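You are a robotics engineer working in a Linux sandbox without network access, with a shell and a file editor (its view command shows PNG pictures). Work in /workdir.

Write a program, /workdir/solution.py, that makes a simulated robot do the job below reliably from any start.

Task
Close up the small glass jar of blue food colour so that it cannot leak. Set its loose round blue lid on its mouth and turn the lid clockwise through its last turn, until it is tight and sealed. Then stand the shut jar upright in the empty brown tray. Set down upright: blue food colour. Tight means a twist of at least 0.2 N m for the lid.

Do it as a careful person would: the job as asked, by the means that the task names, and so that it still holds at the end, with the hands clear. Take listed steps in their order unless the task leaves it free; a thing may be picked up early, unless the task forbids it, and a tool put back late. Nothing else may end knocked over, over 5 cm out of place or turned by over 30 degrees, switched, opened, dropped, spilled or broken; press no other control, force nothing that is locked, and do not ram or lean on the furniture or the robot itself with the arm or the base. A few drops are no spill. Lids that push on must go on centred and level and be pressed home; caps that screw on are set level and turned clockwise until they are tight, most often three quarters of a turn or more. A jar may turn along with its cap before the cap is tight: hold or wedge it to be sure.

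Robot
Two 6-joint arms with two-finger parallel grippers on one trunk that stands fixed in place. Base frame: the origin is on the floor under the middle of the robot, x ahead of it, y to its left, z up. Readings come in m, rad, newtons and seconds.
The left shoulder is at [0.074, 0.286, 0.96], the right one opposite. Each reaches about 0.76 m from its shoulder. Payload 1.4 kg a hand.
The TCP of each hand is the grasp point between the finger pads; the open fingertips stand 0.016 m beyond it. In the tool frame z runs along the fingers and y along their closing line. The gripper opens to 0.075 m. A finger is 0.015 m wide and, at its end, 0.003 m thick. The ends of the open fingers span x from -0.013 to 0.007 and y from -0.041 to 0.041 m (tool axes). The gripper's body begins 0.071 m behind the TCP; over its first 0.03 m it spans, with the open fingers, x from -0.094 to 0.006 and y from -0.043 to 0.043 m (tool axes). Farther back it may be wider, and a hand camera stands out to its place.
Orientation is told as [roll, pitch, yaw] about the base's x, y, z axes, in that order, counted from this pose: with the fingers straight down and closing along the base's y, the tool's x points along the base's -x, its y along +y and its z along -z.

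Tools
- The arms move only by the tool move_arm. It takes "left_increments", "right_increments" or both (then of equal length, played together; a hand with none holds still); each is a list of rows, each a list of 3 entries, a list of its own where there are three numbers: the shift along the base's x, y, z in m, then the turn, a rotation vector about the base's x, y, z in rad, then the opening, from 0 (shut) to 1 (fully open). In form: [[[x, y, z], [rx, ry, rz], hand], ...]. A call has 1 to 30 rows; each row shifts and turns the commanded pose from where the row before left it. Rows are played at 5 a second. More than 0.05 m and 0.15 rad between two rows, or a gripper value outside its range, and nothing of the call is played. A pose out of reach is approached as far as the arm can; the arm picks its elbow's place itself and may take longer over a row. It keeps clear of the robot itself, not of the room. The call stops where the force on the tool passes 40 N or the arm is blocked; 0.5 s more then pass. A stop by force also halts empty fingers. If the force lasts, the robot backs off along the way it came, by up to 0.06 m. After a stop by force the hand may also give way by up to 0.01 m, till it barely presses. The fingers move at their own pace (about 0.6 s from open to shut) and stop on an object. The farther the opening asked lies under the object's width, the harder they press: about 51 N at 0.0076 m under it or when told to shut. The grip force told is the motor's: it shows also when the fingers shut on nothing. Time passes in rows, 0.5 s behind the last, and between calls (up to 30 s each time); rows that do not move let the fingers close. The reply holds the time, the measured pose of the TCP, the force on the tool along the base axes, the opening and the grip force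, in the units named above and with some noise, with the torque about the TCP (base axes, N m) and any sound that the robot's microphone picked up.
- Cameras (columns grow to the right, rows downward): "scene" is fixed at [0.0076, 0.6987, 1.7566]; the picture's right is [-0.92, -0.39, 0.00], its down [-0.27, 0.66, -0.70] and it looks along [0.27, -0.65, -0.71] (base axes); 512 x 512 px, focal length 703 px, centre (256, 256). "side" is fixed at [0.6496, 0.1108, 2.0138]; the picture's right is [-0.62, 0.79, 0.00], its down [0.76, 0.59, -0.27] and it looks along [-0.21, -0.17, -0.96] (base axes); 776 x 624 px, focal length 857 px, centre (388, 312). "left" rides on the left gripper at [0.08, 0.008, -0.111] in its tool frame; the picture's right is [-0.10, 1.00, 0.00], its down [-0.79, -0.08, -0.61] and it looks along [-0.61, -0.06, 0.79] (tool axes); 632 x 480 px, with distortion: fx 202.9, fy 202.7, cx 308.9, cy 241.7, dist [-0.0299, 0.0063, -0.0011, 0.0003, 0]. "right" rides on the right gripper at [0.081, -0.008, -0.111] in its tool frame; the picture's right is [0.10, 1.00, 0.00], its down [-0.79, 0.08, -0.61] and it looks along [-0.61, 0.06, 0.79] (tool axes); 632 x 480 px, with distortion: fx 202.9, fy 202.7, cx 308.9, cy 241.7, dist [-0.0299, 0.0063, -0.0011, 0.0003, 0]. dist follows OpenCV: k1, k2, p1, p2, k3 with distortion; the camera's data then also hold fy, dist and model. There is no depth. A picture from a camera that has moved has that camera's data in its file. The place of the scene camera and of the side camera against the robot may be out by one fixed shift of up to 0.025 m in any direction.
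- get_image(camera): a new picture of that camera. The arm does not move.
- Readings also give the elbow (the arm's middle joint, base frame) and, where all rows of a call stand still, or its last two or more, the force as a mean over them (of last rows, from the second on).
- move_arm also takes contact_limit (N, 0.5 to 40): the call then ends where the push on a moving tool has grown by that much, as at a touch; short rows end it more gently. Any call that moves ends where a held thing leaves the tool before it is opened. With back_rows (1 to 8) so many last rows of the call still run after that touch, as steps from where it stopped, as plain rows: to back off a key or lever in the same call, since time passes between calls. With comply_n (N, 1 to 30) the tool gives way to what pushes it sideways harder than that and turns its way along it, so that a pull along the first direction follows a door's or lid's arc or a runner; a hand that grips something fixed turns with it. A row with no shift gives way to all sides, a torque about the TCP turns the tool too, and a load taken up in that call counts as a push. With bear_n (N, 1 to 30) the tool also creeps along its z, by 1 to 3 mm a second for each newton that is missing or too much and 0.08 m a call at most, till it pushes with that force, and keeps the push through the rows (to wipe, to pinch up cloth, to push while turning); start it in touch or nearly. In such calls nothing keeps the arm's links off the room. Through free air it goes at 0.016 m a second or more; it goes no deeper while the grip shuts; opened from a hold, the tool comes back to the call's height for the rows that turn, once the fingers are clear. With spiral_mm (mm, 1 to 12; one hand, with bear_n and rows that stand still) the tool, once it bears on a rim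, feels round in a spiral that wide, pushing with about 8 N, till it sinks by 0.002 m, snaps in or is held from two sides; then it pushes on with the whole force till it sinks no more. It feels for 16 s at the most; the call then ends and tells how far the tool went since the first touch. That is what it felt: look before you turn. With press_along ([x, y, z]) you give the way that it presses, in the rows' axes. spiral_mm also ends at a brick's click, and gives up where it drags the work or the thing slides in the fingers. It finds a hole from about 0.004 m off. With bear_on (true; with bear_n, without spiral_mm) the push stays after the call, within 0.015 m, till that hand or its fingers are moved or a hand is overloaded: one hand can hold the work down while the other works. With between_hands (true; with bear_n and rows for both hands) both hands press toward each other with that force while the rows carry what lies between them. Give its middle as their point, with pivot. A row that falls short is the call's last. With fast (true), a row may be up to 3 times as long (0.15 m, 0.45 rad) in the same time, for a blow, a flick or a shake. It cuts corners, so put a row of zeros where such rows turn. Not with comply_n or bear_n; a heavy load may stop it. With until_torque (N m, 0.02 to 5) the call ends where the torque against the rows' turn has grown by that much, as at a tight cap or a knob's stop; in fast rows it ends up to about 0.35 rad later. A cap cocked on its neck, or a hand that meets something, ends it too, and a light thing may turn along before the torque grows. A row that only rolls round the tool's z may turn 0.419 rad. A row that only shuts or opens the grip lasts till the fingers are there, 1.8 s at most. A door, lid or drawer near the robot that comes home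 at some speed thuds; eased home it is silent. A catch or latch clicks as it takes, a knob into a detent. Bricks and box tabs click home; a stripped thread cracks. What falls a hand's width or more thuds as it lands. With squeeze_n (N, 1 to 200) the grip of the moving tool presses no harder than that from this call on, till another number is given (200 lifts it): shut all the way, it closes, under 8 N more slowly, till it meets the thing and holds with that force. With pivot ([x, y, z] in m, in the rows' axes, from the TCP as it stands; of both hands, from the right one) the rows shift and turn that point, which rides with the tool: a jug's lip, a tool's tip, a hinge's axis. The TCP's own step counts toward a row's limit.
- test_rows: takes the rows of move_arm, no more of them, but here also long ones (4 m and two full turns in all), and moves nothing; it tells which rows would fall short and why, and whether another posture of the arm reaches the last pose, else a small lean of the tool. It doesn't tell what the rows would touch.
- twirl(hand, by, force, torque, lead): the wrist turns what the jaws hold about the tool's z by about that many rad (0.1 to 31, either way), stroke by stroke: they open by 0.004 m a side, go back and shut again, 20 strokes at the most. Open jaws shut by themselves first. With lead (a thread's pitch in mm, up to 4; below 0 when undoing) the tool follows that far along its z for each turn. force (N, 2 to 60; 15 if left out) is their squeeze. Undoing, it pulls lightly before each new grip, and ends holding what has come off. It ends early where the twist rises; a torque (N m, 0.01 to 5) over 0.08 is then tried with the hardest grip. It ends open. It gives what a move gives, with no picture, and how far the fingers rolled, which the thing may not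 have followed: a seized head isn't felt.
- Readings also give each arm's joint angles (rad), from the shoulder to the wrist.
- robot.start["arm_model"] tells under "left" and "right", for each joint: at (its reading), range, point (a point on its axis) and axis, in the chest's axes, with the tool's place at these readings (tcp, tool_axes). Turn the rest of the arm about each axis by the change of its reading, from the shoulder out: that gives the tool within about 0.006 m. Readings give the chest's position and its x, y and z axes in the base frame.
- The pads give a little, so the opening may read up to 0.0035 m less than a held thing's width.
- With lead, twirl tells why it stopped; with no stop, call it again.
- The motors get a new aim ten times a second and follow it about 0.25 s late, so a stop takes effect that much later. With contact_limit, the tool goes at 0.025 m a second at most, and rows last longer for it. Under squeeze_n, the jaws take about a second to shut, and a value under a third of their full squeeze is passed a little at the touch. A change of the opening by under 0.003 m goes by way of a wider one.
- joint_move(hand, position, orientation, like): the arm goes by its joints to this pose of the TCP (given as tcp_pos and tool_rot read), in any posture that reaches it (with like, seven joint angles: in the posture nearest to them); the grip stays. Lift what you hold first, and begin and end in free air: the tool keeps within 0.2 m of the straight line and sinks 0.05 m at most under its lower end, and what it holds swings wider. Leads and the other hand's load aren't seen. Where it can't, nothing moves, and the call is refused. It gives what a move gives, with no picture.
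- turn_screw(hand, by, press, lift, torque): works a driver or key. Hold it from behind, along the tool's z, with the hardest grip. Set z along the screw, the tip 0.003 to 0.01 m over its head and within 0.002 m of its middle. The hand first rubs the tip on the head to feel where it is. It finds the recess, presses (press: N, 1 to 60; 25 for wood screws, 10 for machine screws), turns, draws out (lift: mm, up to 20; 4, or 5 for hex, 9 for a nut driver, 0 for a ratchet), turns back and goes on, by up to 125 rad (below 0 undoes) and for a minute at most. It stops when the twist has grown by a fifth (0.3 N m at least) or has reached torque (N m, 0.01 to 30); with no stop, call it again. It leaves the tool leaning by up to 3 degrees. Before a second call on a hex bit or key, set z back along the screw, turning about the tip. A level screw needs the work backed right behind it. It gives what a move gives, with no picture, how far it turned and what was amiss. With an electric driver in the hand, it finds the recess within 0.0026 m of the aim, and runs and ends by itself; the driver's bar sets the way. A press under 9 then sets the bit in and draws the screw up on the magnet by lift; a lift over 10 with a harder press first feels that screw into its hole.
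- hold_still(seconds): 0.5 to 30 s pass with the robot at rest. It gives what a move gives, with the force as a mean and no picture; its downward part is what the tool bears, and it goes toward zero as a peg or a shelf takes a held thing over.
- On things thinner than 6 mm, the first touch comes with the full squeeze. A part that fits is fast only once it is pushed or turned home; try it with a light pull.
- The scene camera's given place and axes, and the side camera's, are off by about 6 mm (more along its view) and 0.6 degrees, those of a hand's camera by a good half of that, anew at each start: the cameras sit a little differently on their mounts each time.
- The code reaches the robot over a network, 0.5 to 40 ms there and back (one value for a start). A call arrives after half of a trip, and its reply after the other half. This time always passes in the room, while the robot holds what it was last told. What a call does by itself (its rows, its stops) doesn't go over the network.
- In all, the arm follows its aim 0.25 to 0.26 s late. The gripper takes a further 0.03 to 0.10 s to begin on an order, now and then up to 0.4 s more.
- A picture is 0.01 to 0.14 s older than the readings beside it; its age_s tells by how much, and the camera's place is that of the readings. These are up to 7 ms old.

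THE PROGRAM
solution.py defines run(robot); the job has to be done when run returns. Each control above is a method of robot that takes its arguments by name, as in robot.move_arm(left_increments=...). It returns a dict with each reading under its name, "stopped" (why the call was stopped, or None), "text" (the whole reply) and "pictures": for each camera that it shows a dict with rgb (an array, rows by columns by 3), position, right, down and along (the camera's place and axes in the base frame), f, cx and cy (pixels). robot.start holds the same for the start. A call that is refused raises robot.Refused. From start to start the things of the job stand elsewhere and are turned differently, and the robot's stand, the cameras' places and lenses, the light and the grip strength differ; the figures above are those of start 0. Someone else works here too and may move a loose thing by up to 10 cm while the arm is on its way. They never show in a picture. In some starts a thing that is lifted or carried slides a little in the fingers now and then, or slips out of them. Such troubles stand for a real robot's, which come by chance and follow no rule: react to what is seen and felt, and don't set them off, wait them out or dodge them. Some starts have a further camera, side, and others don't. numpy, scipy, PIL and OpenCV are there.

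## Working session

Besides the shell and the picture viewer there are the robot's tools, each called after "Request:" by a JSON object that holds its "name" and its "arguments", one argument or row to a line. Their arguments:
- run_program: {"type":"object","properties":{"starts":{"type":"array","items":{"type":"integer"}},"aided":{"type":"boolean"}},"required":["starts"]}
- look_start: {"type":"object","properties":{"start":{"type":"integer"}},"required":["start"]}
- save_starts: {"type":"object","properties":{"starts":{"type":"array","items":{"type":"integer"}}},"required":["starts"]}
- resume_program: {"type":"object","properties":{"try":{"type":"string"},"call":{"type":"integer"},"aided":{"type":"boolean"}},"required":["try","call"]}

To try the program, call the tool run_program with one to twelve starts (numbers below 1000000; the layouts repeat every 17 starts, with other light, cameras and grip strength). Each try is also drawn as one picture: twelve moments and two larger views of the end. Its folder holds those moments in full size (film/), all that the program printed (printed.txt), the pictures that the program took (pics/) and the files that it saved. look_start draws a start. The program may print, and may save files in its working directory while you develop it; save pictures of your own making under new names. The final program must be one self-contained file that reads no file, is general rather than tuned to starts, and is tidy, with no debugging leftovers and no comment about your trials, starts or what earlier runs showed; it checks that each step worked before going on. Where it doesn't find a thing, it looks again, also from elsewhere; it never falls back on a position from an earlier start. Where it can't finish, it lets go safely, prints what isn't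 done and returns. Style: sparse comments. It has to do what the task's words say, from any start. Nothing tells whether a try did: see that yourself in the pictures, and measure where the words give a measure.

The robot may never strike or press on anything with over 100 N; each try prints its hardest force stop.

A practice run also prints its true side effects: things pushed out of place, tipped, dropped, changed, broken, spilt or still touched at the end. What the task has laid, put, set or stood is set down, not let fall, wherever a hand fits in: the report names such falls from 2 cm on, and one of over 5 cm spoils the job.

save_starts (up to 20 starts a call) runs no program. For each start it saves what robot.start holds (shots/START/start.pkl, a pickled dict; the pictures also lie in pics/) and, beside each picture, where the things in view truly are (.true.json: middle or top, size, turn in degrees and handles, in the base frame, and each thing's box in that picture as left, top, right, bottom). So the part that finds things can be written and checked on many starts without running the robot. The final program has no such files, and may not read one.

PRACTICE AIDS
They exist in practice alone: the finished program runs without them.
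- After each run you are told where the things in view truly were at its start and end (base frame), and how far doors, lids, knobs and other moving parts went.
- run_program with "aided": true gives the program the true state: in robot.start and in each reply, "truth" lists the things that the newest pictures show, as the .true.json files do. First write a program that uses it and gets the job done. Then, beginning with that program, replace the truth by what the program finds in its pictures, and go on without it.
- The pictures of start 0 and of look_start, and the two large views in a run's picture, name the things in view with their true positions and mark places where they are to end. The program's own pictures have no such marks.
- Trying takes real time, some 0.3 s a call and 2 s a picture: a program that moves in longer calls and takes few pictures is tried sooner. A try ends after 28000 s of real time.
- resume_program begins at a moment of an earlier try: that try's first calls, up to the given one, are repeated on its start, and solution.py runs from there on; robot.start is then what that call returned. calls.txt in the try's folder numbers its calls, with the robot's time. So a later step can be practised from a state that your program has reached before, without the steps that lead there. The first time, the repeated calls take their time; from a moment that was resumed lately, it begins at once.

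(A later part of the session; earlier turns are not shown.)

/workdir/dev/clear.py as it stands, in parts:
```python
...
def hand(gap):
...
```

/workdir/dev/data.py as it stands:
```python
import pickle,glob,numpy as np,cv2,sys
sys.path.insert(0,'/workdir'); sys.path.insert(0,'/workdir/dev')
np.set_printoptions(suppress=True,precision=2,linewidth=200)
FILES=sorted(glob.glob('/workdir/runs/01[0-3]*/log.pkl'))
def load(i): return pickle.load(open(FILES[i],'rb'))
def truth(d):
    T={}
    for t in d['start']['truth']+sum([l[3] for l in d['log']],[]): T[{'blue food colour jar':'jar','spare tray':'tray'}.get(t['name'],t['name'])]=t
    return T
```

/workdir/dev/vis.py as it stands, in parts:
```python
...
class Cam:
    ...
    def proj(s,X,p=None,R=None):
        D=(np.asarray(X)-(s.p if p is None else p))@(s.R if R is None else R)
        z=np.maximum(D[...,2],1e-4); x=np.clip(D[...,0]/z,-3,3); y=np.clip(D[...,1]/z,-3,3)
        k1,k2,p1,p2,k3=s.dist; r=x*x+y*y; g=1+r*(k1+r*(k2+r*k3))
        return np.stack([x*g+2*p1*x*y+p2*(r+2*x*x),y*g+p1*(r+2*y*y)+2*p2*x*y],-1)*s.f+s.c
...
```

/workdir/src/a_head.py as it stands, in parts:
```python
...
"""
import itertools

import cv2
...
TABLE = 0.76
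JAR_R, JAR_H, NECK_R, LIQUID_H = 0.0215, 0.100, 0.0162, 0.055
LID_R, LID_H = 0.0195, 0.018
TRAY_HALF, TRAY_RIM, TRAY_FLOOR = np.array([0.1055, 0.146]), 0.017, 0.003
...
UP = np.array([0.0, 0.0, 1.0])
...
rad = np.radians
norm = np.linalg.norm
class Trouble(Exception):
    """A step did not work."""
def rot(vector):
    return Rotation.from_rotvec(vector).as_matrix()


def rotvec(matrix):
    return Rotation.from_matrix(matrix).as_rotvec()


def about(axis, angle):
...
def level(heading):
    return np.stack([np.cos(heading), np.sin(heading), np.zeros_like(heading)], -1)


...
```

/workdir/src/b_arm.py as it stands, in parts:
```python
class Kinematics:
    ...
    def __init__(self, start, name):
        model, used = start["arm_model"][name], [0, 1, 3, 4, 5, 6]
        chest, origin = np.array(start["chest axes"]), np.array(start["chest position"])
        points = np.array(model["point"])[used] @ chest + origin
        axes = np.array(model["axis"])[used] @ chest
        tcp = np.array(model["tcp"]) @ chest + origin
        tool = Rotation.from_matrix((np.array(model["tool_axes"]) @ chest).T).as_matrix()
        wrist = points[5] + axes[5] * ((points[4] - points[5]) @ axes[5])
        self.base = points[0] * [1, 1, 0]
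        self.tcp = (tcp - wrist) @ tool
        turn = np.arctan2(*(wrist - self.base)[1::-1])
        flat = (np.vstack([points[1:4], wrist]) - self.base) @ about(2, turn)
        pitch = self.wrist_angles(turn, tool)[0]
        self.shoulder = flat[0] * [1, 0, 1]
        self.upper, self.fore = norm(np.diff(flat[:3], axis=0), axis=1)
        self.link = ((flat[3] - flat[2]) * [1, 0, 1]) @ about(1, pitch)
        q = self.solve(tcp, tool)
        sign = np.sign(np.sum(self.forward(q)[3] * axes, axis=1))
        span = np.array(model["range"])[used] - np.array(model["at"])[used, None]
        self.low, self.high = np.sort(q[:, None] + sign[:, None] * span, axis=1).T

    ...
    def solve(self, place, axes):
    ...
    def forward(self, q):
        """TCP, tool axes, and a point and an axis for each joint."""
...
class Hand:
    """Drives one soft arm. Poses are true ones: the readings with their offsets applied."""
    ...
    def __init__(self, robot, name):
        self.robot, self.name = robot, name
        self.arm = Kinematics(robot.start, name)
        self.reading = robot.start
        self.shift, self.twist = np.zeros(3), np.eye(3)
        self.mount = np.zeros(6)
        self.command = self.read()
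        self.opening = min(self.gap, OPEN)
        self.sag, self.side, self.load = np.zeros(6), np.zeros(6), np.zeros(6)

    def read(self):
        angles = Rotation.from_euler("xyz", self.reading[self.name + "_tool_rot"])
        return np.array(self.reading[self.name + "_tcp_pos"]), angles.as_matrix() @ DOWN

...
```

View /workdir/v/s.png

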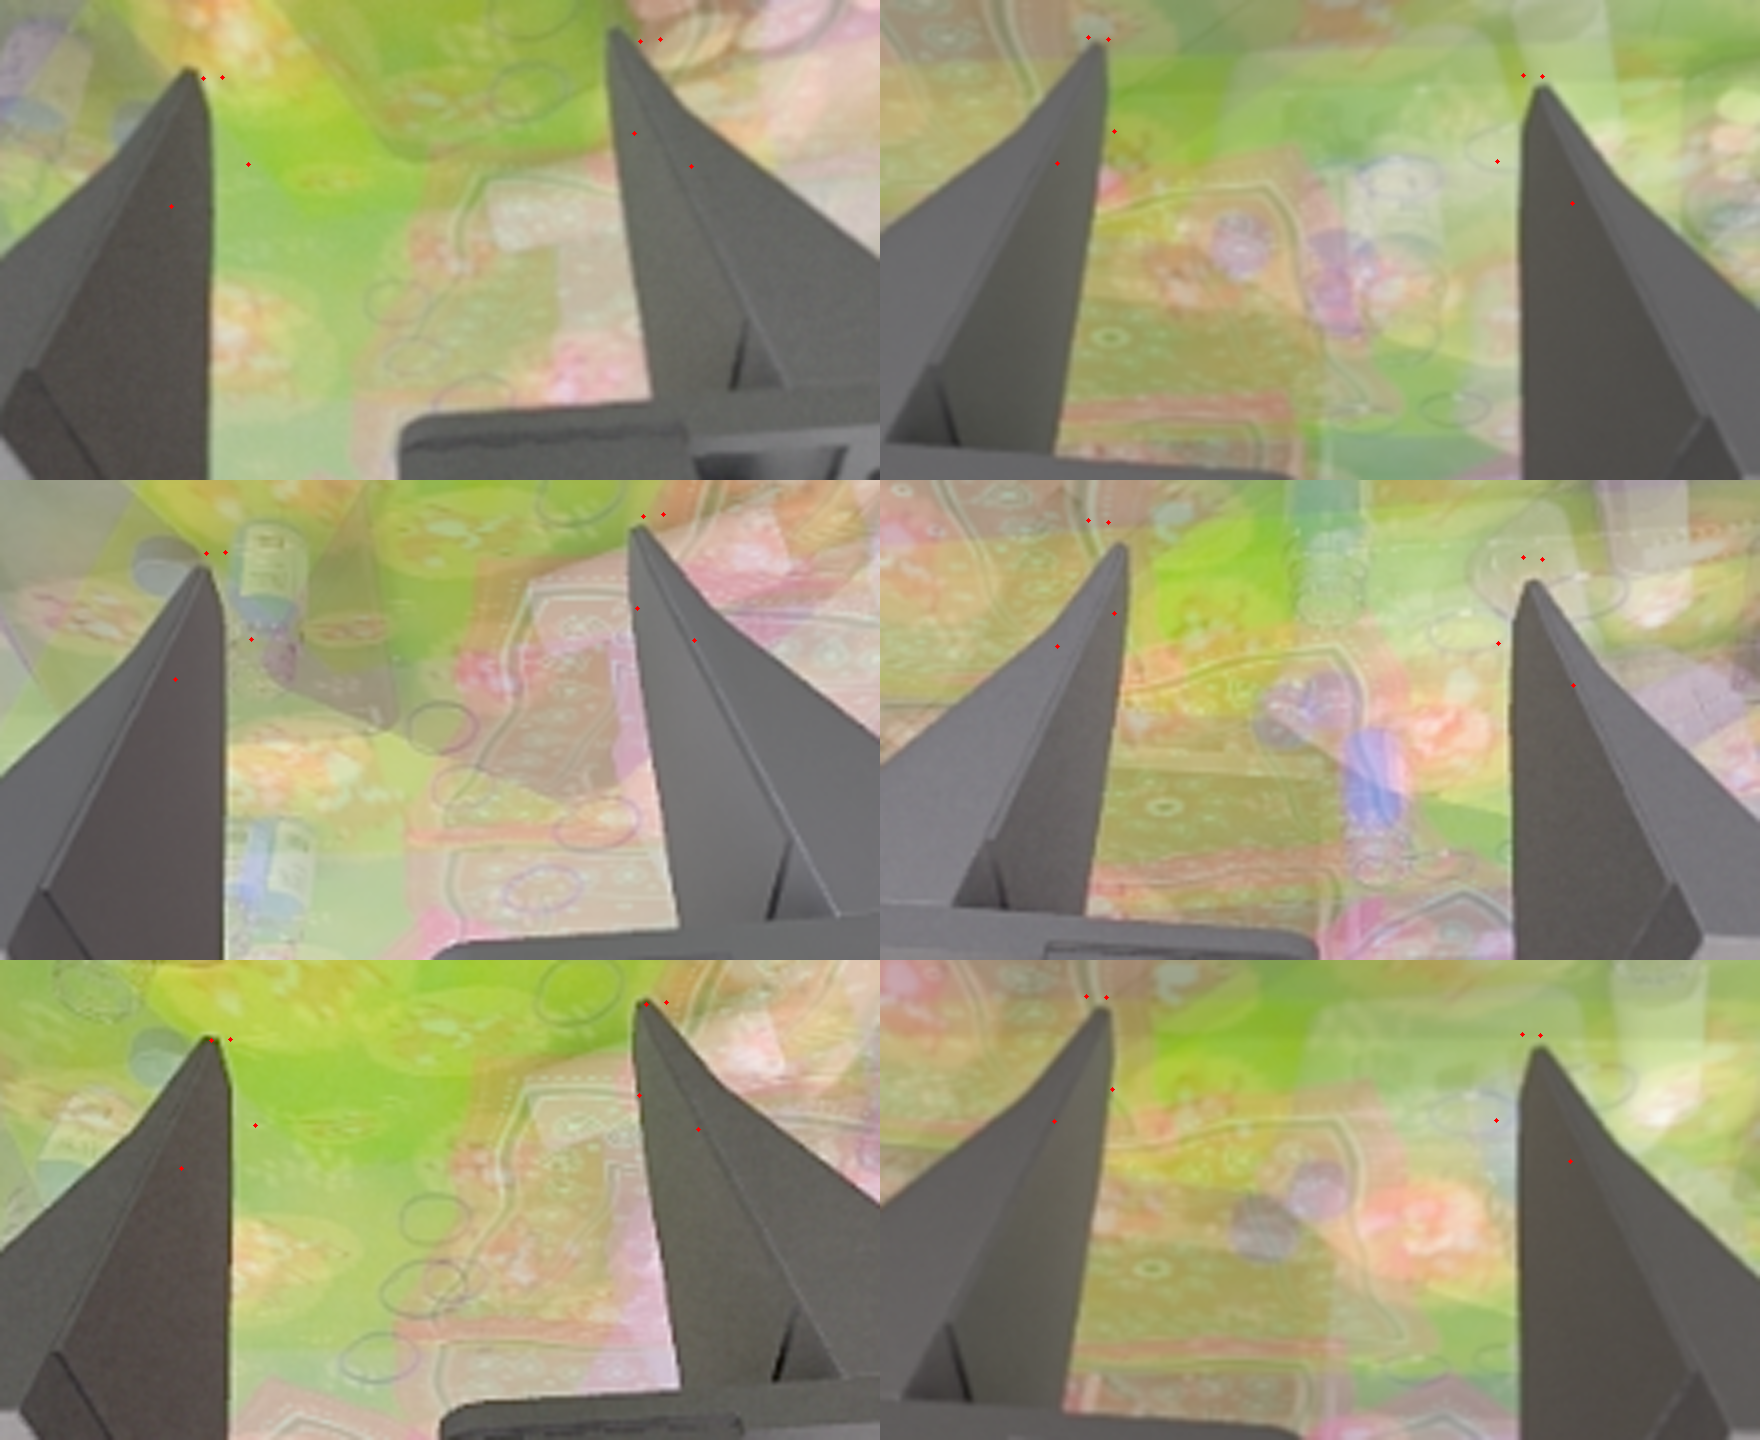

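```bash
cd /workdir/dev; cat > fing.py <<'E'
from data import *
from vis import Cam
from scipy.spatial.transform import Rotation as Rot
from scipy.optimize import least_squares
from scipy.ndimage import map_coordinates
DOWN=np.diag([-1.,1,-1])
I=[]
for i in range(len(FILES)):
    d=load(i)
    for h in('left','right'):
        P=[(d['start']['pictures'][h],d['start'])]+[(p,r) for c,p,r,_ in d['log'] if c==h]
        im=np.mean([p['rgb'] for p,r in P],0).max(2)
        p,r=P[0]; cam=Cam(p); t=np.array(r[h+'_tcp_pos']); R=Rot.from_euler('xyz',r[h+'_tool_rot']).as_matrix()@DOWN
        cam.p=(cam.p-t)@R; cam.R=R.T@cam.R; I.append((cam,cv2.GaussianBlur(im,(0,0),0.6),r[h+'_finger_gap']))
def verts(m):
    return np.array([[m[0],0,-0.035],[m[1],0,0.0135],[0.005,m[2],m[3]],[0.007,m[4],0.0135],[0.007,m[5],m[6]],[0.007,m[7],-0.035]])
m0=np.array([-0.045,-0.008,0.0005,0.0155,0.004,0.009,-0.01,0.02])
NS=[14,3,2,8,10]
def outline(cam,m,x,gap):
    V=verts(m)+[0,gap/2,0]; U=[];N=[]
    for s in(1,-1):
        for k,n in enumerate(NS):
            t=(np.arange(n)+0.5)[:,None]/n; P=(V[k]+t*(V[k+1]-V[k]))*[1,s,1]; D=(V[k+1]-V[k])*[1,s,1]
            u=cam.proj(P-x); d=cam.proj(P-x+1e-3*D)-u; d/=np.linalg.norm(d,axis=1)[:,None]
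            U.append(u);N.append(s*d[:,::-1]*[1,-1])
    return np.vstack(U),np.vstack(N)
def meas(im,U,N,r):
    t=np.arange(-r,r+.1,0.25); Q=U[:,None]+t[:,None]*N[:,None]; v=map_coordinates(im,[Q[...,1],Q[...,0]],order=1)
    g=v[:,4:]-v[:,:-4]; k=g.argmax(1); return U+N*t[2:-2][k][:,None]
X=np.zeros((len(I),3)); m=m0.copy()
for it,r in enumerate((10,6,3,3,2,2)):
    E=[]
    for j,(cam,im,gap) in enumerate(I):
        U,N=outline(cam,m,X[j],gap); B=meas(im,U,N,r); E.append((B,N))
        X[j]=least_squares(lambda x:((outline(cam,m,x,gap)[0]-B)*N).sum(1),X[j],loss='cauchy',f_scale=1,x_scale=1e-3).x
    X-=X.mean(0)
    res=lambda m:np.concatenate([((outline(c,m,x,g)[0]-B)*N).sum(1) for (c,_,g),x,(B,N) in zip(I,X,E)])
    m=least_squares(res,m,loss='cauchy',f_scale=1,x_scale=1e-3).x
    print((m*1e3),np.median(np.abs(res(m))),X.std(0)*1e3)
print(X[::2].mean(0)*1e3,X[1::2].mean(0)*1e3, np.abs(X).max(0)*1e3)
print(np.median(res(m).reshape(len(I),-1),0))
E
python3 fing.py
```

```text
[-40.46  -7.15  -0.08  14.13   1.98   7.13 -13.37  16.04] 0.2978901555820248 [3.07 2.02 3.57]
[-40.36  -7.25   0.01  14.84   2.02   7.06 -13.63  16.08] 0.24184480256942514 [3.14 2.02 3.64]
[-40.33  -7.26   0.1   15.07   2.04   7.03 -13.54  16.08] 0.2537146553033004 [3.14 2.01 3.63]
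[-40.34  -7.26   0.11  15.1    2.04   7.03 -13.52  16.07] 0.2489893260967835 [3.14 2.01 3.64]
[-40.34  -7.27   0.11  15.13   2.05   7.01 -13.46  16.07] 0.24883022539931457 [3.14 2.01 3.63]
[-40.35  -7.26   0.11  15.13   2.05   7.01 -13.47  16.07] 0.25009446931748625 [3.15 2.01 3.64]
[-0.32  0.09  0.37] [ 0.32 -0.09 -0.37] [7.77 4.73 9.31]
[ 0.13 -0.24 -0.24 -0.24 -0.21 -0.24 -0.25 -0.48 -0.49 -0.5  -0.49 -0.26 -0.01  0.24 -0.24 -0.25 -0.02 -0.24 -0.02  0.24  0.02  0.02  0.02  0.24  0.24  0.24  0.24  0.02  0.24  0.22  0.02  0.22  0.24
  0.24  0.19  0.24  0.23  0.51  0.51  0.48  0.26  0.25  0.24  0.04  0.01 -0.01 -0.   -0.01  0.25  0.27  0.51  0.24  0.    0.26  0.   -0.   -0.01 -0.23 -0.22 -0.24 -0.24 -0.24 -0.12 -0.23 -0.22 -0.04
 -0.22 -0.22 -0.22 -0.24 -0.23 -0.25 -0.23 -0.24]
```

```bash
cd /workdir; cat > src/c_shape.py <<'E'
def hand_balls():
    """Balls (x, y, z, radius, finger side) that fill a shut hand, in tool axes."""
    balls = []
    for z in np.arange(0.013, -0.072, -0.0075):
        front = np.interp(z, [-0.066, -0.035, 0.0135], [-0.094, -0.042, -0.008])
        half = np.interp(z, [-0.058, -0.035, -0.0135, 0.013], [0.0135, 0.008, 0.004, 0.002])
        count = int((0.007 - front) / max(1.3 * half, 0.006)) + 1
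        for x in np.linspace(front + 0.8 * half, 0.007 - 0.7 * half, count):
            balls += [[x, side * half, z, half, side] for side in (1, -1)]
    for x, y in itertools.product(np.linspace(-0.082, -0.004, 6), np.linspace(-0.037, 0.037, 6)):
        balls.append([x, y, -0.084, 0.012, 0])
    balls += [[-0.044, 0, z, 0.031, 0] for z in np.arange(-0.115, -0.2, -0.016)]
    balls += [[x, 0, -0.128, 0.008, 0] for x in np.arange(0, 0.075, 0.012)]
    return np.array(balls + [[-0.082, 0, -0.11, 0.017, 0], [0.085, 0, -0.117, 0.02, 0]])


BALLS = hand_balls()


def body(arm, place, axes, gap):
    """Centres and radii of balls that fill a hand and its forearm."""
    local = BALLS[:, :3] + np.outer(BALLS[:, 4], [0, gap / 2, 0])
    joints = arm.forward(arm.solve(place, axes))[2]
    forearm = np.linspace(joints[2], joints[3], 9)
    centres = np.vstack([place + local @ axes.T, forearm, joints[3:5]])
    return centres, np.r_[BALLS[:, 3], np.full(9, 0.037), 0.046, 0.04]


def box_distance(points, half):
    out = np.abs(points) - half
    return norm(np.maximum(out, 0), axis=-1) + np.minimum(out.max(-1), 0)


def can_distance(points, place, radius, height):
    flat = np.stack([norm(points[..., :2] - place[:2], axis=-1), points[..., 2] - TABLE - height / 2], -1)
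    return box_distance(flat, [radius, height / 2])


E
cat > src/d_see.py <<'E'
CELL, CELLS = 0.002, 480
GRID = np.stack(np.meshgrid(0.05 + CELL * np.arange(CELLS), -0.5 + CELL * np.arange(CELLS), [TABLE],
                            indexing="ij"), -1)[:, :, 0]


def cell(points):
    return (np.asarray(points)[..., :2] - GRID[0, 0, :2]) / CELL


def sample(image, pixels):
    flat = pixels.reshape(-1, pixels.shape[-2], 2).astype(np.float32)
    return cv2.remap(image, flat, None, cv2.INTER_LINEAR).reshape(pixels.shape[:-1] + image.shape[2:])


def blur(image, sigma):
    return cv2.GaussianBlur(np.asarray(image, np.float32), (0, 0), sigma)


def ramp(value, low, high):
    return np.clip((value - low) / (high - low), 0, 1).astype(np.float32)


def disc(radius):
    return cv2.getStructuringElement(cv2.MORPH_ELLIPSE, (2 * radius + 1,) * 2)


class View:
    """A picture, its camera and what its colours suggest."""

    def __init__(self, picture):
        self.rgb = np.ascontiguousarray(picture["rgb"])
        self.place = np.array(picture["position"], float)
        self.axes = Rotation.from_matrix(np.array([picture[k] for k in ("right", "down", "along")]).T).as_matrix()
        self.focal = np.array([picture["f"], picture.get("fy", picture["f"])])
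        self.centre = np.array([picture["cx"], picture["cy"]]) - 0.5
        self.dist = np.array(picture.get("dist", np.zeros(5)), float)
        self.hand = None
        self.clear = np.ones(self.rgb.shape[:2], np.float32)
        red, green, blue = np.log(blur(self.rgb, 0.6) + 8).transpose(2, 0, 1)
        self.pattern = np.dstack([red - green, 0.5 * green])
        self.blue = ramp(blue - np.maximum(red + 0.2, green), 0.1, 0.3) * ramp(green - red, 0.0, 0.2)
        self.cloth = ramp(green - blue, 0.12, 0.3) * ramp(np.maximum(red, green), 3.8, 4.2)
        self.brown = ramp(red - green, 0.15, 0.35) * ramp(green - blue, 0.1, -0.02) * ramp(red, 5.2, 4.9)

    def project(self, points, place=None, axes=None):
        seen = (points - (self.place if place is None else place)) @ (self.axes if axes is None else axes)
        x, y = np.moveaxis(np.clip(seen[..., :2] / np.maximum(seen[..., 2:], 1e-5), -2.5, 2.5), -1, 0)
        k1, k2, p1, p2, k3 = self.dist
        r = x * x + y * y
        scale = 1 + r * (k1 + r * (k2 + r * k3))
        return np.stack([x * scale + 2 * p1 * x * y + p2 * (r + 2 * x * x),
                         y * scale + 2 * p2 * x * y + p1 * (r + 2 * y * y)], -1) * self.focal + self.centre

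    def hide(self, centres, radii):
        """Mark what the robot's own parts cover."""
        depth = (centres - self.place) @ self.axes[:, 2]
        for pixel, radius, far in zip(self.project(centres), radii, depth):
            if far > radius + 0.015:
                size = self.focal[0] * radius / far + 2 + 3 * (far > 0.2)
                cv2.circle(self.clear, tuple(int(v) for v in pixel.round()), int(size), 0, -1)

    def ortho(self, image, height=0.0):
        """An image laid on a level plane, and how finely each cell is seen."""
        pixels = self.project(GRID + height * UP)
        a, b = np.gradient(pixels, axis=(0, 1))
        detail = np.abs(a[..., 0] * b[..., 1] - a[..., 1] * b[..., 0]) * (sample(self.clear, pixels) > 0.99)
        return sample(image, pixels), np.where(detail > 0.12, np.minimum(detail, 2), 0).astype(np.float32)

    def texture(self):
        pattern, detail = self.ortho(self.pattern)
        seen = (detail > 0)[..., None]
        pattern = pattern * seen
        return (blur(pattern, 0.7) / (blur(seen, 0.7)[..., None] + 1e-4)
                - blur(pattern, 6) / (blur(seen, 6)[..., None] + 1e-4)) * seen, detail


def peak(scores):
    """Place of the highest score, finer than a cell; None on the border."""
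    i, j = np.unravel_index(scores.argmax(), scores.shape)
    if not (0 < i < scores.shape[0] - 1 and 0 < j < scores.shape[1] - 1):
        return None
    return np.array([i, j]) + [(a - c) / (2 * (a - 2 * b + c) - 1e-9)
                               for a, b, c in (scores[i - 1:i + 2, j], scores[i, j - 1:j + 2])]


class Cloth:
    """A map of the tablecloth, on which every camera finds its true pose."""

    def __init__(self, views):
        self.views = views[:1]
        self.fuse()
        waiting = views[1:]
        for view in waiting + waiting:
            if view not in self.views and self.register(view, (30, 8, 4)):
                self.views.append(view)
                self.fuse()
        for _ in range(2):
            self.adjust()
            self.fuse()

    def fuse(self):
        total, weights, cover, seen = 0, 1e-6, 0, 1e-6
        for view in self.views:
            texture, detail = view.texture()
            cloth = view.ortho(view.cloth)[0] * (detail > 0)
            cloth = cv2.morphologyEx(cloth, cv2.MORPH_CLOSE, disc(5))
            weight = blur(cv2.erode(cloth, disc(4)), 2) * detail
            total, weights = total + texture * weight[..., None], weights + weight
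            cover, seen = cover + cloth * detail, seen + detail
        self.texture = (total / weights[..., None]).astype(np.float32)
        self.bare = cover / seen
        inner = cv2.erode(((self.bare > 0.4) & (weights > 0.05)).astype(np.uint8), disc(10)) > 0
        if not inner.any():
            raise Trouble("the tablecloth is not in view")
        corners = inner * sum(cv2.cornerMinEigenVal(self.texture[..., k].copy(), 15) for k in (0, 1))
        self.marks = np.argwhere((corners == cv2.dilate(corners, disc(5))) & (corners > np.median(corners[inner])))

    def match(self, view, reach, half=12):
        """Points of the map and the pixels where the view shows them."""
        texture, detail = view.texture()
        found, points, wide = [], [], half + reach
        for number, (i, j) in enumerate(self.marks):
            patch = np.s_[i - half:i + half + 1, j - half:j + half + 1]
            if min(i, j) < wide or max(i, j) >= CELLS - wide or np.mean(detail[patch] > 0) < 0.93:
                continue
            scores = cv2.matchTemplate(texture[i - wide:i + wide + 1, j - wide:j + wide + 1],
                                       self.texture[patch], cv2.TM_CCOEFF_NORMED)
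            best = peak(scores) if scores.max() > 0.65 else None
            if best is not None:
                found.append(number)
                points.append(GRID[i, j] + CELL * np.r_[best - reach, 0])
        return np.array(found, int), view.project(np.reshape(points, (-1, 3)))

    def register(self, view, reaches, slack=(0.03, 0.1)):
        """Move the view's camera to where the cloth says that it is."""
        place, axes = view.place, view.axes
        x = np.zeros(6)

        def errors(x):
            pixels = view.project(points, place + x[:3], rot(x[3:]) @ axes)
            return (pixels - seen).ravel()

        for reach in reaches:
            found, seen = self.match(view, reach)
            points = GRID[tuple(self.marks[found].T)]
            if len(found) < 6:
                break
            for scale in (8, 3, 1) if reach > 10 else (2, 0.7):
                x = least_squares(lambda x: np.r_[np.arcsinh(errors(x) / scale) * scale, x / np.repeat(slack, 3)], x,
                                  loss="cauchy", f_scale=scale, x_scale=0.01, xtol=1e-4).x
            view.place, view.axes = place + x[:3], rot(x[3:]) @ axes
        else:
            good = norm(errors(x).reshape(-1, 2), axis=1) < 1.5
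            view.quality = (len(good), good.sum(), np.median(np.abs(errors(x))))
            if good.sum() >= max(6, 0.5 * len(good)) and norm(points[good].std(axis=0)) > 0.04:
                return True
        view.place, view.axes = place, axes
        return False

    def adjust(self):
        """Fit all cameras and the map together, held by what the robot reads."""
        matches = [self.match(view, 4) for view in self.views]
        rays = [view.rays(pixels) for view, (_, pixels) in zip(self.views, matches)]
        hands = sorted({view.hand.name for view in self.views if view.hand})

        def errors(x):
            poses, out = [], []
            sums = np.zeros((len(self.marks), 4)) + [0, 0, 0, 1e-9]
            for view, step, ray, (found, _) in zip(self.views, x.reshape(-1, 6), rays, matches):
                place, axes = view.place + step[:3], rot(step[3:]) @ view.axes
                along = ray @ axes.T
                hits = place + along * ((TABLE - place[2]) / along[:, 2:])
                weight = view.focal[0] ** 2 * (place[2] - TABLE) / norm(hits - place, axis=1) ** 3
                sums[found] += np.c_[hits, np.ones(len(hits))] * weight[:, None]
                poses.append((place, axes))
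            for view, pose, (found, pixels) in zip(self.views, poses, matches):
                miss = (view.project(sums[found, :3] / sums[found, 3:], *pose) - pixels).ravel()
                out.append(np.tanh(miss / 0.8))
            offsets = np.array([view.offsets(*pose) for view, pose in zip(self.views, poses)])
            owners = np.array([view.hand.name if view.hand else "" for view in self.views])
            out.append(offsets[owners == ""] / np.repeat([0.015, 0.008], 3))
            for name in hands:
                mean = offsets[owners == name].mean(axis=0)
                out += [mean / np.repeat([0.004, 0.05], 3), (offsets[owners == name] - mean) / np.repeat([0.002, 0.007], 3)]
            return np.concatenate([part.ravel() for part in out])

        x = least_squares(errors, np.zeros(6 * len(self.views)), x_scale=0.01, max_nfev=8).x
        for view, step in zip(self.views, x.reshape(-1, 6)):
            view.place, view.axes = view.place + step[:3], rot(step[3:]) @ view.axes


E
python3 - <<'E'
import re
s=open('/workdir/src/d_see.py').read()
s=s.replace('''    def __init__(self, picture):
        self.rgb''','''    def __init__(self, picture, hand=None):
        self.rgb''').replace('''        self.hand = None
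''','''        self.hand, self.told = hand, (self.place, self.axes)
        if hand:
            self.told = hand.read()
            self.inside = (self.place - self.told[0]) @ self.told[1] + hand.mount, self.told[1].T @ self.axes
            place, axes = hand.pose
            self.place, self.axes = place + axes @ self.inside[0], axes @ self.inside[1]
''').replace('''    def hide(self''','''    def rays(self, pixels):
        if not len(pixels):
            return np.zeros((0, 3))
        flat = cv2.undistortPoints(((pixels - self.centre) / self.focal)[:, None], np.eye(3), self.dist)[:, 0]
        return np.c_[flat, np.ones(len(flat))]

    def offsets(self, place, axes):
        """Shift and own-axes turn from the told pose (of the TCP, for a hand's camera) to this one."""
        if self.hand:
            axes = axes @ self.inside[1].T
            place = place - axes @ self.inside[0]
        return np.r_[place - self.told[0], rotvec(self.told[1].T @ axes)]

    def hide(self''')
s+='''def edges(image, pixels, normals, reach, signed=False):
    """The strongest edge across each outline pixel, and its strength."""
    steps = np.arange(-reach - 0.5, reach + 0.6, 0.25)
    profile = sample(image, pixels[:, None] + steps[:, None] * normals[:, None])
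    slope = profile[:, 4:] - profile[:, :-4]
    slope = slope if signed else norm(slope, axis=-1)
    best = (slope * (1 - 0.3 * (steps[2:-2] / reach) ** 2)).argmax(axis=1)
    return pixels + normals * steps[2:-2][best, None], slope.max(axis=1)


def across(view, points, tangents):
    """Pixels of points on an outline, and the outline's normals there."""
    pixels = view.project(points)
    along = view.project(points + 1e-4 * tangents) - pixels
    return pixels, along[:, ::-1] * [1, -1] / (norm(along, axis=1, keepdims=True) + 1e-12)


def find_mount(hand, views):
    """How far the hand's camera sits from its told place, from the outline of the open fingers."""
    corners = np.array([[-40.3, 0, -35], [-7.3, 0, 13.5], [5, 0.1, 15.1], [7, 2, 13.5], [7, 7, -13.5], [7, 16.1, -35]])
    corners = corners / 1000 + [0, hand.gap / 2, 0]
    points = np.vstack([np.linspace(a, b, 2 * n + 1)[1::2] for a, b, n in zip(corners, corners[1:], (14, 3, 2, 8, 10))])
    tangents = np.repeat(np.diff(corners, axis=0), (14, 3, 2, 8, 10), axis=0)
    points, tangents = np.vstack([points, points * [1, -1, 1]]), np.vstack([tangents, tangents * [-1, 1, -1]])
    image = blur(np.mean([view.rgb for view in views], axis=0).max(axis=2), 0.6)
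    camera = copy.copy(views[0])
    camera.place, camera.axes = camera.inside[0] - hand.mount, camera.inside[1]
    mount = np.zeros(3)
    for reach in (12, 6, 3, 2):
        pixels, normals = across(camera, points - mount, tangents)
        found = edges(image, pixels, normals, reach, signed=True)[0]
        mount = least_squares(lambda x: np.sum((camera.project(points - x) - found) * normals, axis=1), mount,
                              loss="cauchy", x_scale=0.001).x
    return mount if norm(mount) < 0.018 else np.zeros(3)


'''
open('/workdir/src/d_see.py','w').write(s)
s=open('/workdir/src/a_head.py').read().replace('import itertools\n','import copy\nimport itertools\n');open('/workdir/src/a_head.py','w').write(s)
s=open('/workdir/src/b_arm.py').read().replace('self.mount = np.zeros(6)','self.mount = np.zeros(3)');open('/workdir/src/b_arm.py','w').write(s)
E
cat > dev/mk.sh <<'E'
cd /workdir; cat src/[a-y]_*.py > dev/lib.py; cat dev/lib.py ${1:-src/z_run.py} > solution.py 2>/dev/null; true
E
cat > dev/t2.py <<'E'
from data import *
from lib import *
import time
class R: pass
def views(d,side=True):
    rb=R(); rb.start=d['start']; H={n:Hand(rb,n) for n in('left','right')}; V=[]
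    for n,h in H.items():
        W=[View(d['start']['pictures'][n],h)]
        for c,p,r,_ in d['log']:
            if c==n: h.reading=r; W.append(View(p,h))
        h.mount=find_mount(h,W)
    park={n:[r for c,p,r,_ in d['log'] if c==n][0] for n in H}
    for k,(c,p,r,_) in enumerate(d['log']):
        if c=='side' and not side: continue
        for n in H: H[n].reading=park[n]
        if k==7: pass
        if r: H[c].reading=r
        v=View(p,H.get(c)); v.name=c
        for h in H.values(): v.hide(*body(h.arm,*h.pose,h.gap))
        V.append(v)
    V.sort(key=lambda v:{'scene':0,'side':1}.get(v.name,2))
    return H,V
if __name__=='__main__':
    out={}
    for i in map(int,sys.argv[2:] or range(len(FILES))):
        d=load(i); t=time.time(); H,V=views(d,sys.argv[1]=='1'); C=Cloth(V)
        print(i,'%.1fs'%(time.time()-t),len(C.marks),[(v.name[:2],)+tuple(int(x) for x in getattr(v,'quality',(0,0))[:2]) if v in C.views else v.name+' FAIL' for v in V])
        if len(sys.argv)>2:
            for v in C.views: o=v.offsets(v.place,v.axes); print('   ',v.name,o[:3]*1e3,np.degrees(o[3:]))
        for h in H.values(): h.robot=None
        pickle.dump((H,C,truth(d)),open(f'/tmp/c{sys.argv[1]}_{i}.pkl','wb'))
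E
sh dev/mk.sh; cd dev; python3 t2.py 1 0 5 9
```

```text
0 5.2s 94 [('sc', 0, 0), ('si', 16, 15), ('ri', 23, 20), ('le', 22, 20), ('le', 28, 24), ('le', 47, 42), ('ri', 52, 43), ('ri', 48, 34)]
    scene [  6.47  -0.53 -18.57] [0.12 0.26 0.41]
    side [ 10.14 -10.5   -5.16] [-0.24 -0.07 -0.18]
    right [-1.15 -1.07 -1.31] [ 1.18  2.15 -1.05]
    left [-1.56  1.67  0.28] [-0.09  0.3  -2.63]
    left [-1.05  2.49 -0.32] [-0.42  0.45 -2.8 ]
    left [-0.01  3.63 -1.53] [-0.44  0.81 -2.97]
    right [-0.25 -2.57 -0.33] [ 1.83  1.62 -0.89]
    right [ 0.48 -1.78 -2.66] [ 1.69  2.27 -0.59]
5 5.0s 95 [('sc', 0, 0), ('si', 26, 22), ('ri', 18, 18), ('le', 36, 29), ('le', 40, 38), ('le', 35, 33), ('ri', 32, 31), ('ri', 39, 36)]
    scene [-9.59  6.89 -1.79] [-0.16  0.03 -0.28]
    side [-9.79  6.6  -8.16] [ 0.35 -0.03 -0.21]
    right [ 1.41 -0.93 -2.  ] [ 0.16  2.14 -4.98]
    left [-1.3   2.51  0.8 ] [-0.22 -1.26  0.77]
    left [-2.56  0.83  0.9 ] [ 0.02 -0.79  0.88]
    left [-0.02  3.24  0.46] [-0.49 -0.42  0.96]
    right [ 2.2  -3.96 -1.82] [ 1.52  2.08 -5.02]
    right [ 4.41 -4.57 -5.09] [ 1.49  2.6  -4.77]
9 5.5s 92 [('sc', 0, 0), ('si', 27, 24), ('ri', 20, 19), ('le', 32, 31), ('le', 32, 27), ('le', 39, 32), ('ri', 48, 45), ('ri', 38, 33)]
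    scene [-8.46 -4.6  12.33] [-0.5  -0.31  0.06]
    side [-2.71  0.77 -2.93] [0.08 0.25 0.45]
    right [-1.02 -3.03  2.21] [ 1.29 -0.14 -0.14]
    left [ 0.98 -0.14 -2.11] [ 0.7   2.05 -1.43]
    left [ 1.05  4.85 -2.79] [-0.51  2.71 -1.34]
    left [ 1.33  4.76 -6.76] [-0.19  2.88 -2.14]
    right [-0.39 -2.72  2.65] [ 1.2  -0.6  -0.01]
    right [ 0.43 -2.92  1.54] [ 1.34 -0.28 -0.02]
```

```bash
cd /workdir; cat > src/e_find.py <<'E'
def outline(view, foot, radius, height, axis=UP):
    """Points and tangents on the outline of a can, as the view sees it."""
    toward = view.place - foot
    level_with = toward @ axis
    toward = toward - level_with * axis
    limit = np.arccos(min(radius / norm(toward), 1))
    toward /= norm(toward)
    side = np.cross(axis, toward)
    points, tangents = [], []
    for sign in (1, -1):
        for rise in np.linspace(0.1, 0.9, 4 + int(height / 0.005)) * height:
            points.append(foot + radius * (np.cos(limit) * toward + sign * np.sin(limit) * side) + rise * axis)
            tangents.append(sign * axis)
    for rise, near, sign in ((0, level_with > 0, 1), (height, level_with < height, -1)):
        for angle in np.linspace(-0.9, 0.9, 14) * (limit if near else np.pi - limit) + (0 if near else np.pi):
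            points.append(foot + radius * (np.cos(angle) * toward + np.sin(angle) * side) + rise * axis)
            tangents.append((sign if near else -sign) * (np.cos(angle) * side - np.sin(angle) * toward))
    return np.array(points), np.array(tangents)


def trace(views, shape, guess, slack, reaches=(5, 2.5, 1.5)):
    """Shift a shape's outline onto the edges in the views. Returns the shift and the share that fits."""
    shift, slack = np.zeros(3), np.asarray(slack, float)

    def errors(x):
        return np.concatenate([weight * np.sum((view.project(points + x) - found) * normals, axis=1)
                               for view, points, found, normals, weight in seen])

    for reach in reaches:
        seen = []
        for view in views:
            points, tangents = shape(view, guess + shift)
            pixels, normals = across(view, points, tangents)
            found, strength = edges(view.colour, pixels, normals, reach)
            shown = sample(view.clear, pixels[None])[0] > 0.99
            seen.append((view, (points - shift)[shown], found[shown], normals[shown], ramp(strength, 2, 10)[shown]))
        weights = np.concatenate([part[-1] for part in seen])
        if len(weights) < 12:
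            return guess, 0.0
        shift = least_squares(lambda x: np.r_[errors(x), x / slack], shift, loss="cauchy", f_scale=0.3 * reach,
                              x_scale=0.001, xtol=1e-3).x
    return guess + shift, float(np.mean((np.abs(errors(shift)) < 0.8) & (weights > 0.5)))


def jar_outline(view, foot):
    points, tangents = outline(view, foot + 0.002 * UP, JAR_R, LIQUID_H - 0.002)
    return points[:-14], tangents[:-14]


def lid_outline(view, foot):
    return outline(view, foot, LID_R, LID_H)


def vote(views, tests, radius):
    """For each cell, how well the views agree that discs above it have the given looks."""
    kernel = disc(int(radius / CELL)).astype(np.float32)
    kernel /= kernel.sum()
    total, weight = 0, 0.6
    for view in views:
        score, known = 1, 1
        for look, height in tests:
            image, detail = view.ortho(look(view), height)
            share = cv2.filter2D((detail > 0).astype(np.float32), -1, kernel)
            score = np.minimum(score, cv2.filter2D(image * (detail > 0), -1, kernel) / (share + 1e-3))
            known = np.minimum(known, ramp(share, 0.4, 0.9))
        total, weight = total + score * known, weight + known
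    return total / weight


def best_cell(scores):
    return GRID[np.unravel_index(scores.argmax(), scores.shape)].copy(), scores.max()


def find_jar(views, allowed):
    tests = [(lambda view: view.blue, LIQUID_H), (lambda view: 1 - view.cloth, 0.008), (lambda view: 1 - view.cloth, 0.03)]
    guess, score = best_cell(vote(views, tests, 0.017) * allowed)
    foot, fit = trace(views, jar_outline, guess, [0.01, 0.01, 1e-5])
    return foot, score, fit


def find_lid(views, allowed, jar):
    views = [copy.copy(view) for view in views]
    for view in views:
        view.clear = view.clear.copy()
        if jar is not None:
            view.hide(jar + np.outer(np.linspace(0.008, LIQUID_H, 6), UP), np.full(6, JAR_R))
    guess, score = best_cell(vote(views, [(lambda view: view.blue, height) for height in (0.003, LID_H)], 0.018) * allowed)
    foot, fit = trace(views, lid_outline, guess, [0.01, 0.01, 1e-5])
    return foot, score, fit


def find_tray(views, allowed):
    """Middle and axes of the brown tray with nothing in it."""
    total, weight = 0, 0.02
    for view in views:
        brown, detail = view.ortho(view.brown, TRAY_RIM - 0.003)
        detail = np.minimum(detail, 0.5)
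        total, weight = total + (2 * brown - 1) * detail, weight + detail
    evidence = (total / weight).astype(np.float32)
    offsets = np.stack(np.meshgrid(*[CELL * np.arange(-100, 101)] * 2, indexing="ij"), -1)

    def best(turns):
        found = []
        for turn in turns:
            gap = box_distance(offsets @ about(2, turn)[:2, :2], TRAY_HALF - 0.015) - 0.015
            inside, around = gap < 0, (gap > 0) & (gap < 0.02)
            kernel = inside / inside.sum() - 0.5 * around / around.sum()
            scores = cv2.filter2D(evidence, -1, kernel.astype(np.float32), borderType=cv2.BORDER_CONSTANT)
            found.append((*best_cell(scores * allowed), turn))
        return max(found, key=lambda item: item[1])

    middle, score, turn = best(best(rad(np.arange(0, 180, 6)))[2] + rad(np.arange(-4, 5)))
    return middle, score, turn


def find_edge(views):
    """The table's near edge: its inward normal and its distance from the origin."""
    cloth, known = np.ones((CELLS, CELLS)), np.zeros((CELLS, CELLS), bool)
    for view in views:
        image, detail = view.ortho(np.maximum(view.cloth, view.brown))
        cloth, known = np.where(detail > 0, np.minimum(cloth, image), cloth), known | (detail > 0)
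    points, values = GRID[known][:, :2], cloth[known]

    def best(turns):
        found = []
        for turn in turns:
            bins = np.clip((points @ level(turn)[:2] / CELL).astype(int), 0, 400)
            sums, counts = np.bincount(bins, values, 401), np.bincount(bins, minlength=401)
            share = sums / (counts + 20)
            step = np.convolve(share, np.r_[np.ones(4), -np.ones(4)], "same") - 0.3 * np.cumsum(share)
            found.append((step.max(), turn, step.argmax() * CELL))
        return max(found)

    _, turn, distance = best(best(rad(np.arange(-80, 81, 2)))[1] + rad(np.arange(-1.5, 1.6, 0.25)))
    return level(turn), distance


E
sed -i 's/^        self.pattern = np.dstack/        self.colour = blur(self.rgb, 0.6)\n&/; s/np.log(blur(self.rgb, 0.6) + 8)/np.log(self.colour + 8)/' src/d_see.py
python3 - <<'E'
s=open('/workdir/src/d_see.py').read()
a='''        red, green, blue = np.log(self.colour + 8).transpose(2, 0, 1)
'''
b='''        self.colour = blur(self.rgb, 0.6)
'''
s=s.replace(a+b,b+a); open('/workdir/src/d_see.py','w').write(s)
E
sed -i 's/0.0162, 0.055/0.0162, 0.052/' src/a_head.py
cat > dev/t3.py <<'E'
from data import *
from lib import *
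import time
for i in map(int,sys.argv[2:] or range(len(FILES))):
    H,C,T=pickle.load(open(f'/tmp/c{sys.argv[1]}_{i}.pkl','rb')); t=time.time()
    V=C.views; n,dd=find_edge(V)
    allowed=(GRID@n>dd)&(norm(GRID[...,:2]-H['right'].arm.base[:2],axis=-1)<0.85)
    j,sj,fj=find_jar(V,allowed); l,sl,fl=find_lid(V,allowed,j); m,st,a=find_tray(V,allowed)
    e=lambda p,k:((p-T[k]['centre'])[:2]*1e3).round(1)
    print('%2d %.1fs'%(i,time.time()-t),'edge %.1f %.1f'%(np.degrees(np.arctan2(n[1],n[0])),(np.array(T['lid']['centre'])@n-dd)*1e3),'jar',e(j,'jar'),'%.2f %.2f'%(sj,fj),'lid',e(l,'lid'),'%.2f %.2f'%(sl,fl),'tray',e(m,'tray'),'%.2f %.0f'%(st,(np.degrees(a)-T['tray']['yaw']+90)%180-90))
E
sh dev/mk.sh; cd dev; export OMP_NUM_THREADS=1; (python3 t2.py 1 > /tmp/o1; python3 t3.py 1 > /tmp/p1) & (python3 t2.py 0 > /tmp/o0;  python3 t3.py 0 > /tmp/p0); wait; grep -c . /tmp/o1 /tmp/o0; grep FAIL /tmp/o1 /tmp/o0; cat /tmp/p1 /tmp/p0
```

```text
/tmp/o1:23
/tmp/o0:23
/tmp/o1:10 5.3s 97 [('sc', 0, 0), ('si', 14, 7), ('ri', 22, 20), ('le', 28, 22), ('le', 39, 27), ('le', 30, 20), ('ri', 33, 26), 'right FAIL']
/tmp/o1:14 0.9s 7 [('sc', 0, 0), 'side FAIL', 'right FAIL', 'left FAIL', 'left FAIL', 'left FAIL', 'right FAIL', 'right FAIL']
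/tmp/o1:18 3.4s 78 [('sc', 0, 0), ('si', 19, 15), ('ri', 17, 15), 'left FAIL', 'left FAIL', 'left FAIL', ('ri', 27, 26), ('ri', 35, 30)]
/tmp/o0:14 0.9s 7 [('sc', 0, 0), 'right FAIL', 'left FAIL', 'left FAIL', 'left FAIL', 'right FAIL', 'right FAIL']
/tmp/o0:18 3.8s 88 [('sc', 0, 0), ('ri', 17, 15), 'left FAIL', ('le', 23, 17), 'left FAIL', ('ri', 34, 33), ('ri', 39, 27)]
 0 2.7s edge 69.5 39.8 jar [-1.1 -0.5] 0.67 0.85 lid [-0.9 -0.3] 0.74 0.95 tray [-1. -1.] 1.05 0
 1 2.3s edge -48.0 468.2 jar [3.1 1.8] 0.67 0.91 lid [ 1.4 -0. ] 0.81 0.95 tray [-1.  1.] 1.35 0
 2 2.3s edge -60.8 488.9 jar [-0.6 -0.3] 0.53 0.83 lid [1.1 0.7] 0.65 0.92 tray [ 1. -6.] 1.10 1
 3 2.2s edge 76.5 -35.1 jar [-269.6  578. ] 0.16 0.38 lid [-283.3  560.7] 0.12 0.50 tray [ 1. -1.] 0.97 0
 4 2.1s edge -50.0 454.2 jar [0.  0.5] 0.69 0.78 lid [ 1.  -1.2] 0.78 0.94 tray [0. 0.] 1.28 0
 5 2.3s edge -50.2 502.2 jar [-0.5  1.3] 0.77 0.78 lid [-0.4  0.5] 0.77 0.93 tray [-2.  1.] 1.22 0
 6 2.5s edge -52.2 449.4 jar [0.8 1.5] 0.74 0.79 lid [-1.2  1.3] 0.74 0.92 tray [-2.  2.] 1.25 0
 7 2.5s edge 76.8 -63.8 jar [-270.3  550.6] 0.31 0.54 lid [-68.7 588.9] 0.30 0.50 tray [-2. -2.] 1.23 0
 8 2.6s edge -56.5 451.6 jar [ 4.4 -0.9] 0.76 0.85 lid [ 3.9 -2.2] 0.75 0.92 tray [ 1. -1.] 1.29 0
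 9 2.6s edge 65.8 106.9 jar [ 2.5 -3. ] 0.73 0.79 lid [ 1.  -3.9] 0.81 0.87 tray [ 2. -2.] 0.97 -1
10 2.2s edge 68.8 68.7 jar [2.  0.6] 0.59 0.76 lid [ 1.4 -0.1] 0.78 0.99 tray [-1. -1.] 1.29 0
11 2.3s edge -54.0 430.8 jar [ 2.3 -1.8] 0.62 0.86 lid [ 2.  -1.7] 0.75 0.91 tray [ 2. -1.] 1.24 0
12 2.4s edge 68.5 71.1 jar [ 1.4 -0.3] 0.72 0.85 lid [ 0.2 -0.7] 0.77 0.89 tray [0. 1.] 0.71 -1
13 2.3s edge -60.8 488.9 jar [ 0.9 -0. ] 0.57 0.85 lid [2.2 0.7] 0.74 0.94 tray [ 5. -4.] 1.14 1
14 0.7s edge -65.5 404.5 jar [-460. -335.] 0.00 0.00 lid [-537. -323.] 0.00 0.00 tray [-13. -11.] 0.63 -1
15 2.4s edge -74.0 238.7 jar [ 1.3 -0.6] 0.73 0.83 lid [ 2.6 -2. ] 0.79 0.94 tray [  98. -120.] 0.12 -8
16 2.3s edge -50.2 502.2 jar [1.2 3.2] 0.66 0.64 lid [0.  2.1] 0.75 0.94 tray [-2.  1.] 1.28 0
17 2.4s edge -52.2 449.4 jar [1.7 0.5] 0.60 0.82 lid [-0.2  0.3] 0.73 0.93 tray [0. 1.] 1.14 0
18 1.7s edge -42.5 556.7 jar [-3.4 -3.9] 0.53 0.85 lid [-4.9 -2.6] 0.74 0.89 tray [-3. -8.] 0.99 0
19 2.5s edge -60.2 480.2 jar [4.1 3.8] 0.66 0.92 lid [4.8 3.1] 0.76 0.91 tray [ 2. -3.] 1.18 0
20 2.6s edge -56.2 473.3 jar [ 4.6 -0.5] 0.69 0.90 lid [ 4.  -0.5] 0.72 0.83 tray [2. 2.] 1.33 0
21 2.8s edge 44.2 119.0 jar [ 0.4 -3.6] 0.65 0.70 lid [-1.8 -5.7] 0.83 0.93 tray [12. -7.] 0.79 -1
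22 2.6s edge -58.8 492.7 jar [4.3 2.1] 0.69 0.86 lid [2.1 2. ] 0.79 0.94 tray [2. 2.] 1.23 -1
 0 2.3s edge -57.0 468.1 jar [-0.2 -1.1] 0.77 0.82 lid [-0.  -0.6] 0.73 0.97 tray [-1. -1.] 1.19 0
 1 2.1s edge -48.0 468.2 jar [3.1 1.3] 0.68 0.91 lid [ 1.6 -0.8] 0.79 0.96 tray [-1.  1.] 1.34 0
 2 2.1s edge -60.8 488.9 jar [-0.3 -0.8] 0.49 0.89 lid [1.8 0.6] 0.59 0.96 tray [ 1. -6.] 1.14 1
 3 2.1s edge 76.5 -35.1 jar [-270.9  577.4] 0.14 0.35 lid [-68.8 586.8] 0.12 0.54 tray [ 1. -1.] 1.03 0
 4 2.1s edge -51.2 444.7 jar [-0.2  1.4] 0.70 0.83 lid [ 1.3 -1. ] 0.76 0.96 tray [0. 0.] 1.30 0
 5 2.1s edge -50.2 502.2 jar [-1.6  1.5] 0.77 0.83 lid [-1.8  0.9] 0.73 0.98 tray [-2. -1.] 1.19 0
 6 2.1s edge -52.2 449.4 jar [1.1 1.4] 0.77 0.82 lid [-0.5  1.4] 0.70 0.94 tray [-2.  2.] 1.21 0
 7 2.2s edge 44.0 120.2 jar [-2.5 -1.5] 0.65 0.79 lid [-2.  -1.1] 0.76 0.96 tray [-2. -2.] 1.20 -1
 8 2.2s edge -56.5 451.6 jar [ 4.7 -0.8] 0.77 0.78 lid [ 4.6 -1.5] 0.70 0.99 tray [ 1. -1.] 1.22 0
 9 2.1s edge 77.8 -33.4 jar [ 2.1 -3.8] 0.75 0.78 lid [-261.2  581.5] 0.33 0.59 tray [ 2. -2.] 1.02 -1
10 2.1s edge 69.2 63.7 jar [3.3 4.2] 0.60 0.78 lid [2.3 2.3] 0.78 0.98 tray [-3.  1.] 1.31 1
11 2.1s edge -53.2 436.1 jar [ 1.6 -1.6] 0.60 0.85 lid [ 1.4 -1.1] 0.72 0.91 tray [ 2. -1.] 1.21 0
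12 2.0s edge 44.2 117.0 jar [ 0.4 -0.6] 0.73 0.79 lid [-1.2 -0.6] 0.74 0.99 tray [ 0. -1.] 0.66 -1
13 2.1s edge -60.8 488.9 jar [-0.1 -0.2] 0.55 0.90 lid [1.8 0.5] 0.71 0.95 tray [ 1. -6.] 1.13 1
14 0.7s edge -65.5 404.5 jar [-460. -335.] 0.00 0.00 lid [-537. -323.] 0.00 0.00 tray [-13. -11.] 0.63 -1
15 2.4s edge -74.0 238.7 jar [-0.   0.1] 0.73 0.77 lid [ 1.3 -1.9] 0.78 0.94 tray [  90. -122.] 0.13 -12
16 2.2s edge -50.5 500.3 jar [0.  3.4] 0.65 0.64 lid [-1.2  2.1] 0.72 0.94 tray [-4.  1.] 1.25 1
17 2.5s edge -52.2 449.4 jar [1.5 0.4] 0.62 0.84 lid [-0.   0.3] 0.67 0.97 tray [0. 1.] 1.10 0
18 1.8s edge -42.5 556.7 jar [-1.  -6.7] 0.62 0.86 lid [-2.2 -6.4] 0.72 1.00 tray [-1. -8.] 0.98 0
19 2.5s edge -59.8 484.4 jar [4.4 3.5] 0.68 0.93 lid [5.9 2.9] 0.74 0.99 tray [ 0. -1.] 1.15 1
20 2.2s edge -56.5 471.6 jar [ 5.3 -0.1] 0.70 0.91 lid [ 4.  -0.2] 0.68 0.84 tray [0. 0.] 1.30 0
21 2.2s edge 44.2 121.0 jar [-0.4 -3.2] 0.63 0.77 lid [-3.  -5.6] 0.79 0.95 tray [14. -7.] 0.76 -1
22 2.2s edge -59.5 486.5 jar [2.7 3.1] 0.70 0.88 lid [1.5 3. ] 0.77 0.95 tray [0. 2.] 1.19 0
```

```bash
cd /workdir/dev; cat > t4.py <<'E'
from t2 import *
rows=[]
for i in map(int,sys.argv[1:]):
    H,V=views(load(i)); a=[];b=[]
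    for v in V[:2]+V[4:8]:
        a.append(cv2.resize(v.rgb,(320,243),interpolation=cv2.INTER_AREA)); b.append(cv2.resize((np.dstack([v.brown,v.cloth,v.blue])*200+55*(1-v.clear[...,None])).astype('u1'),(320,243),interpolation=cv2.INTER_AREA))
    rows+=[np.hstack(a),np.hstack(b)]
cv2.imwrite('/workdir/v/s.png',np.vstack(rows)[...,::-1])
E
python3 t4.py 14 15 18
```

```text
(no output)
```

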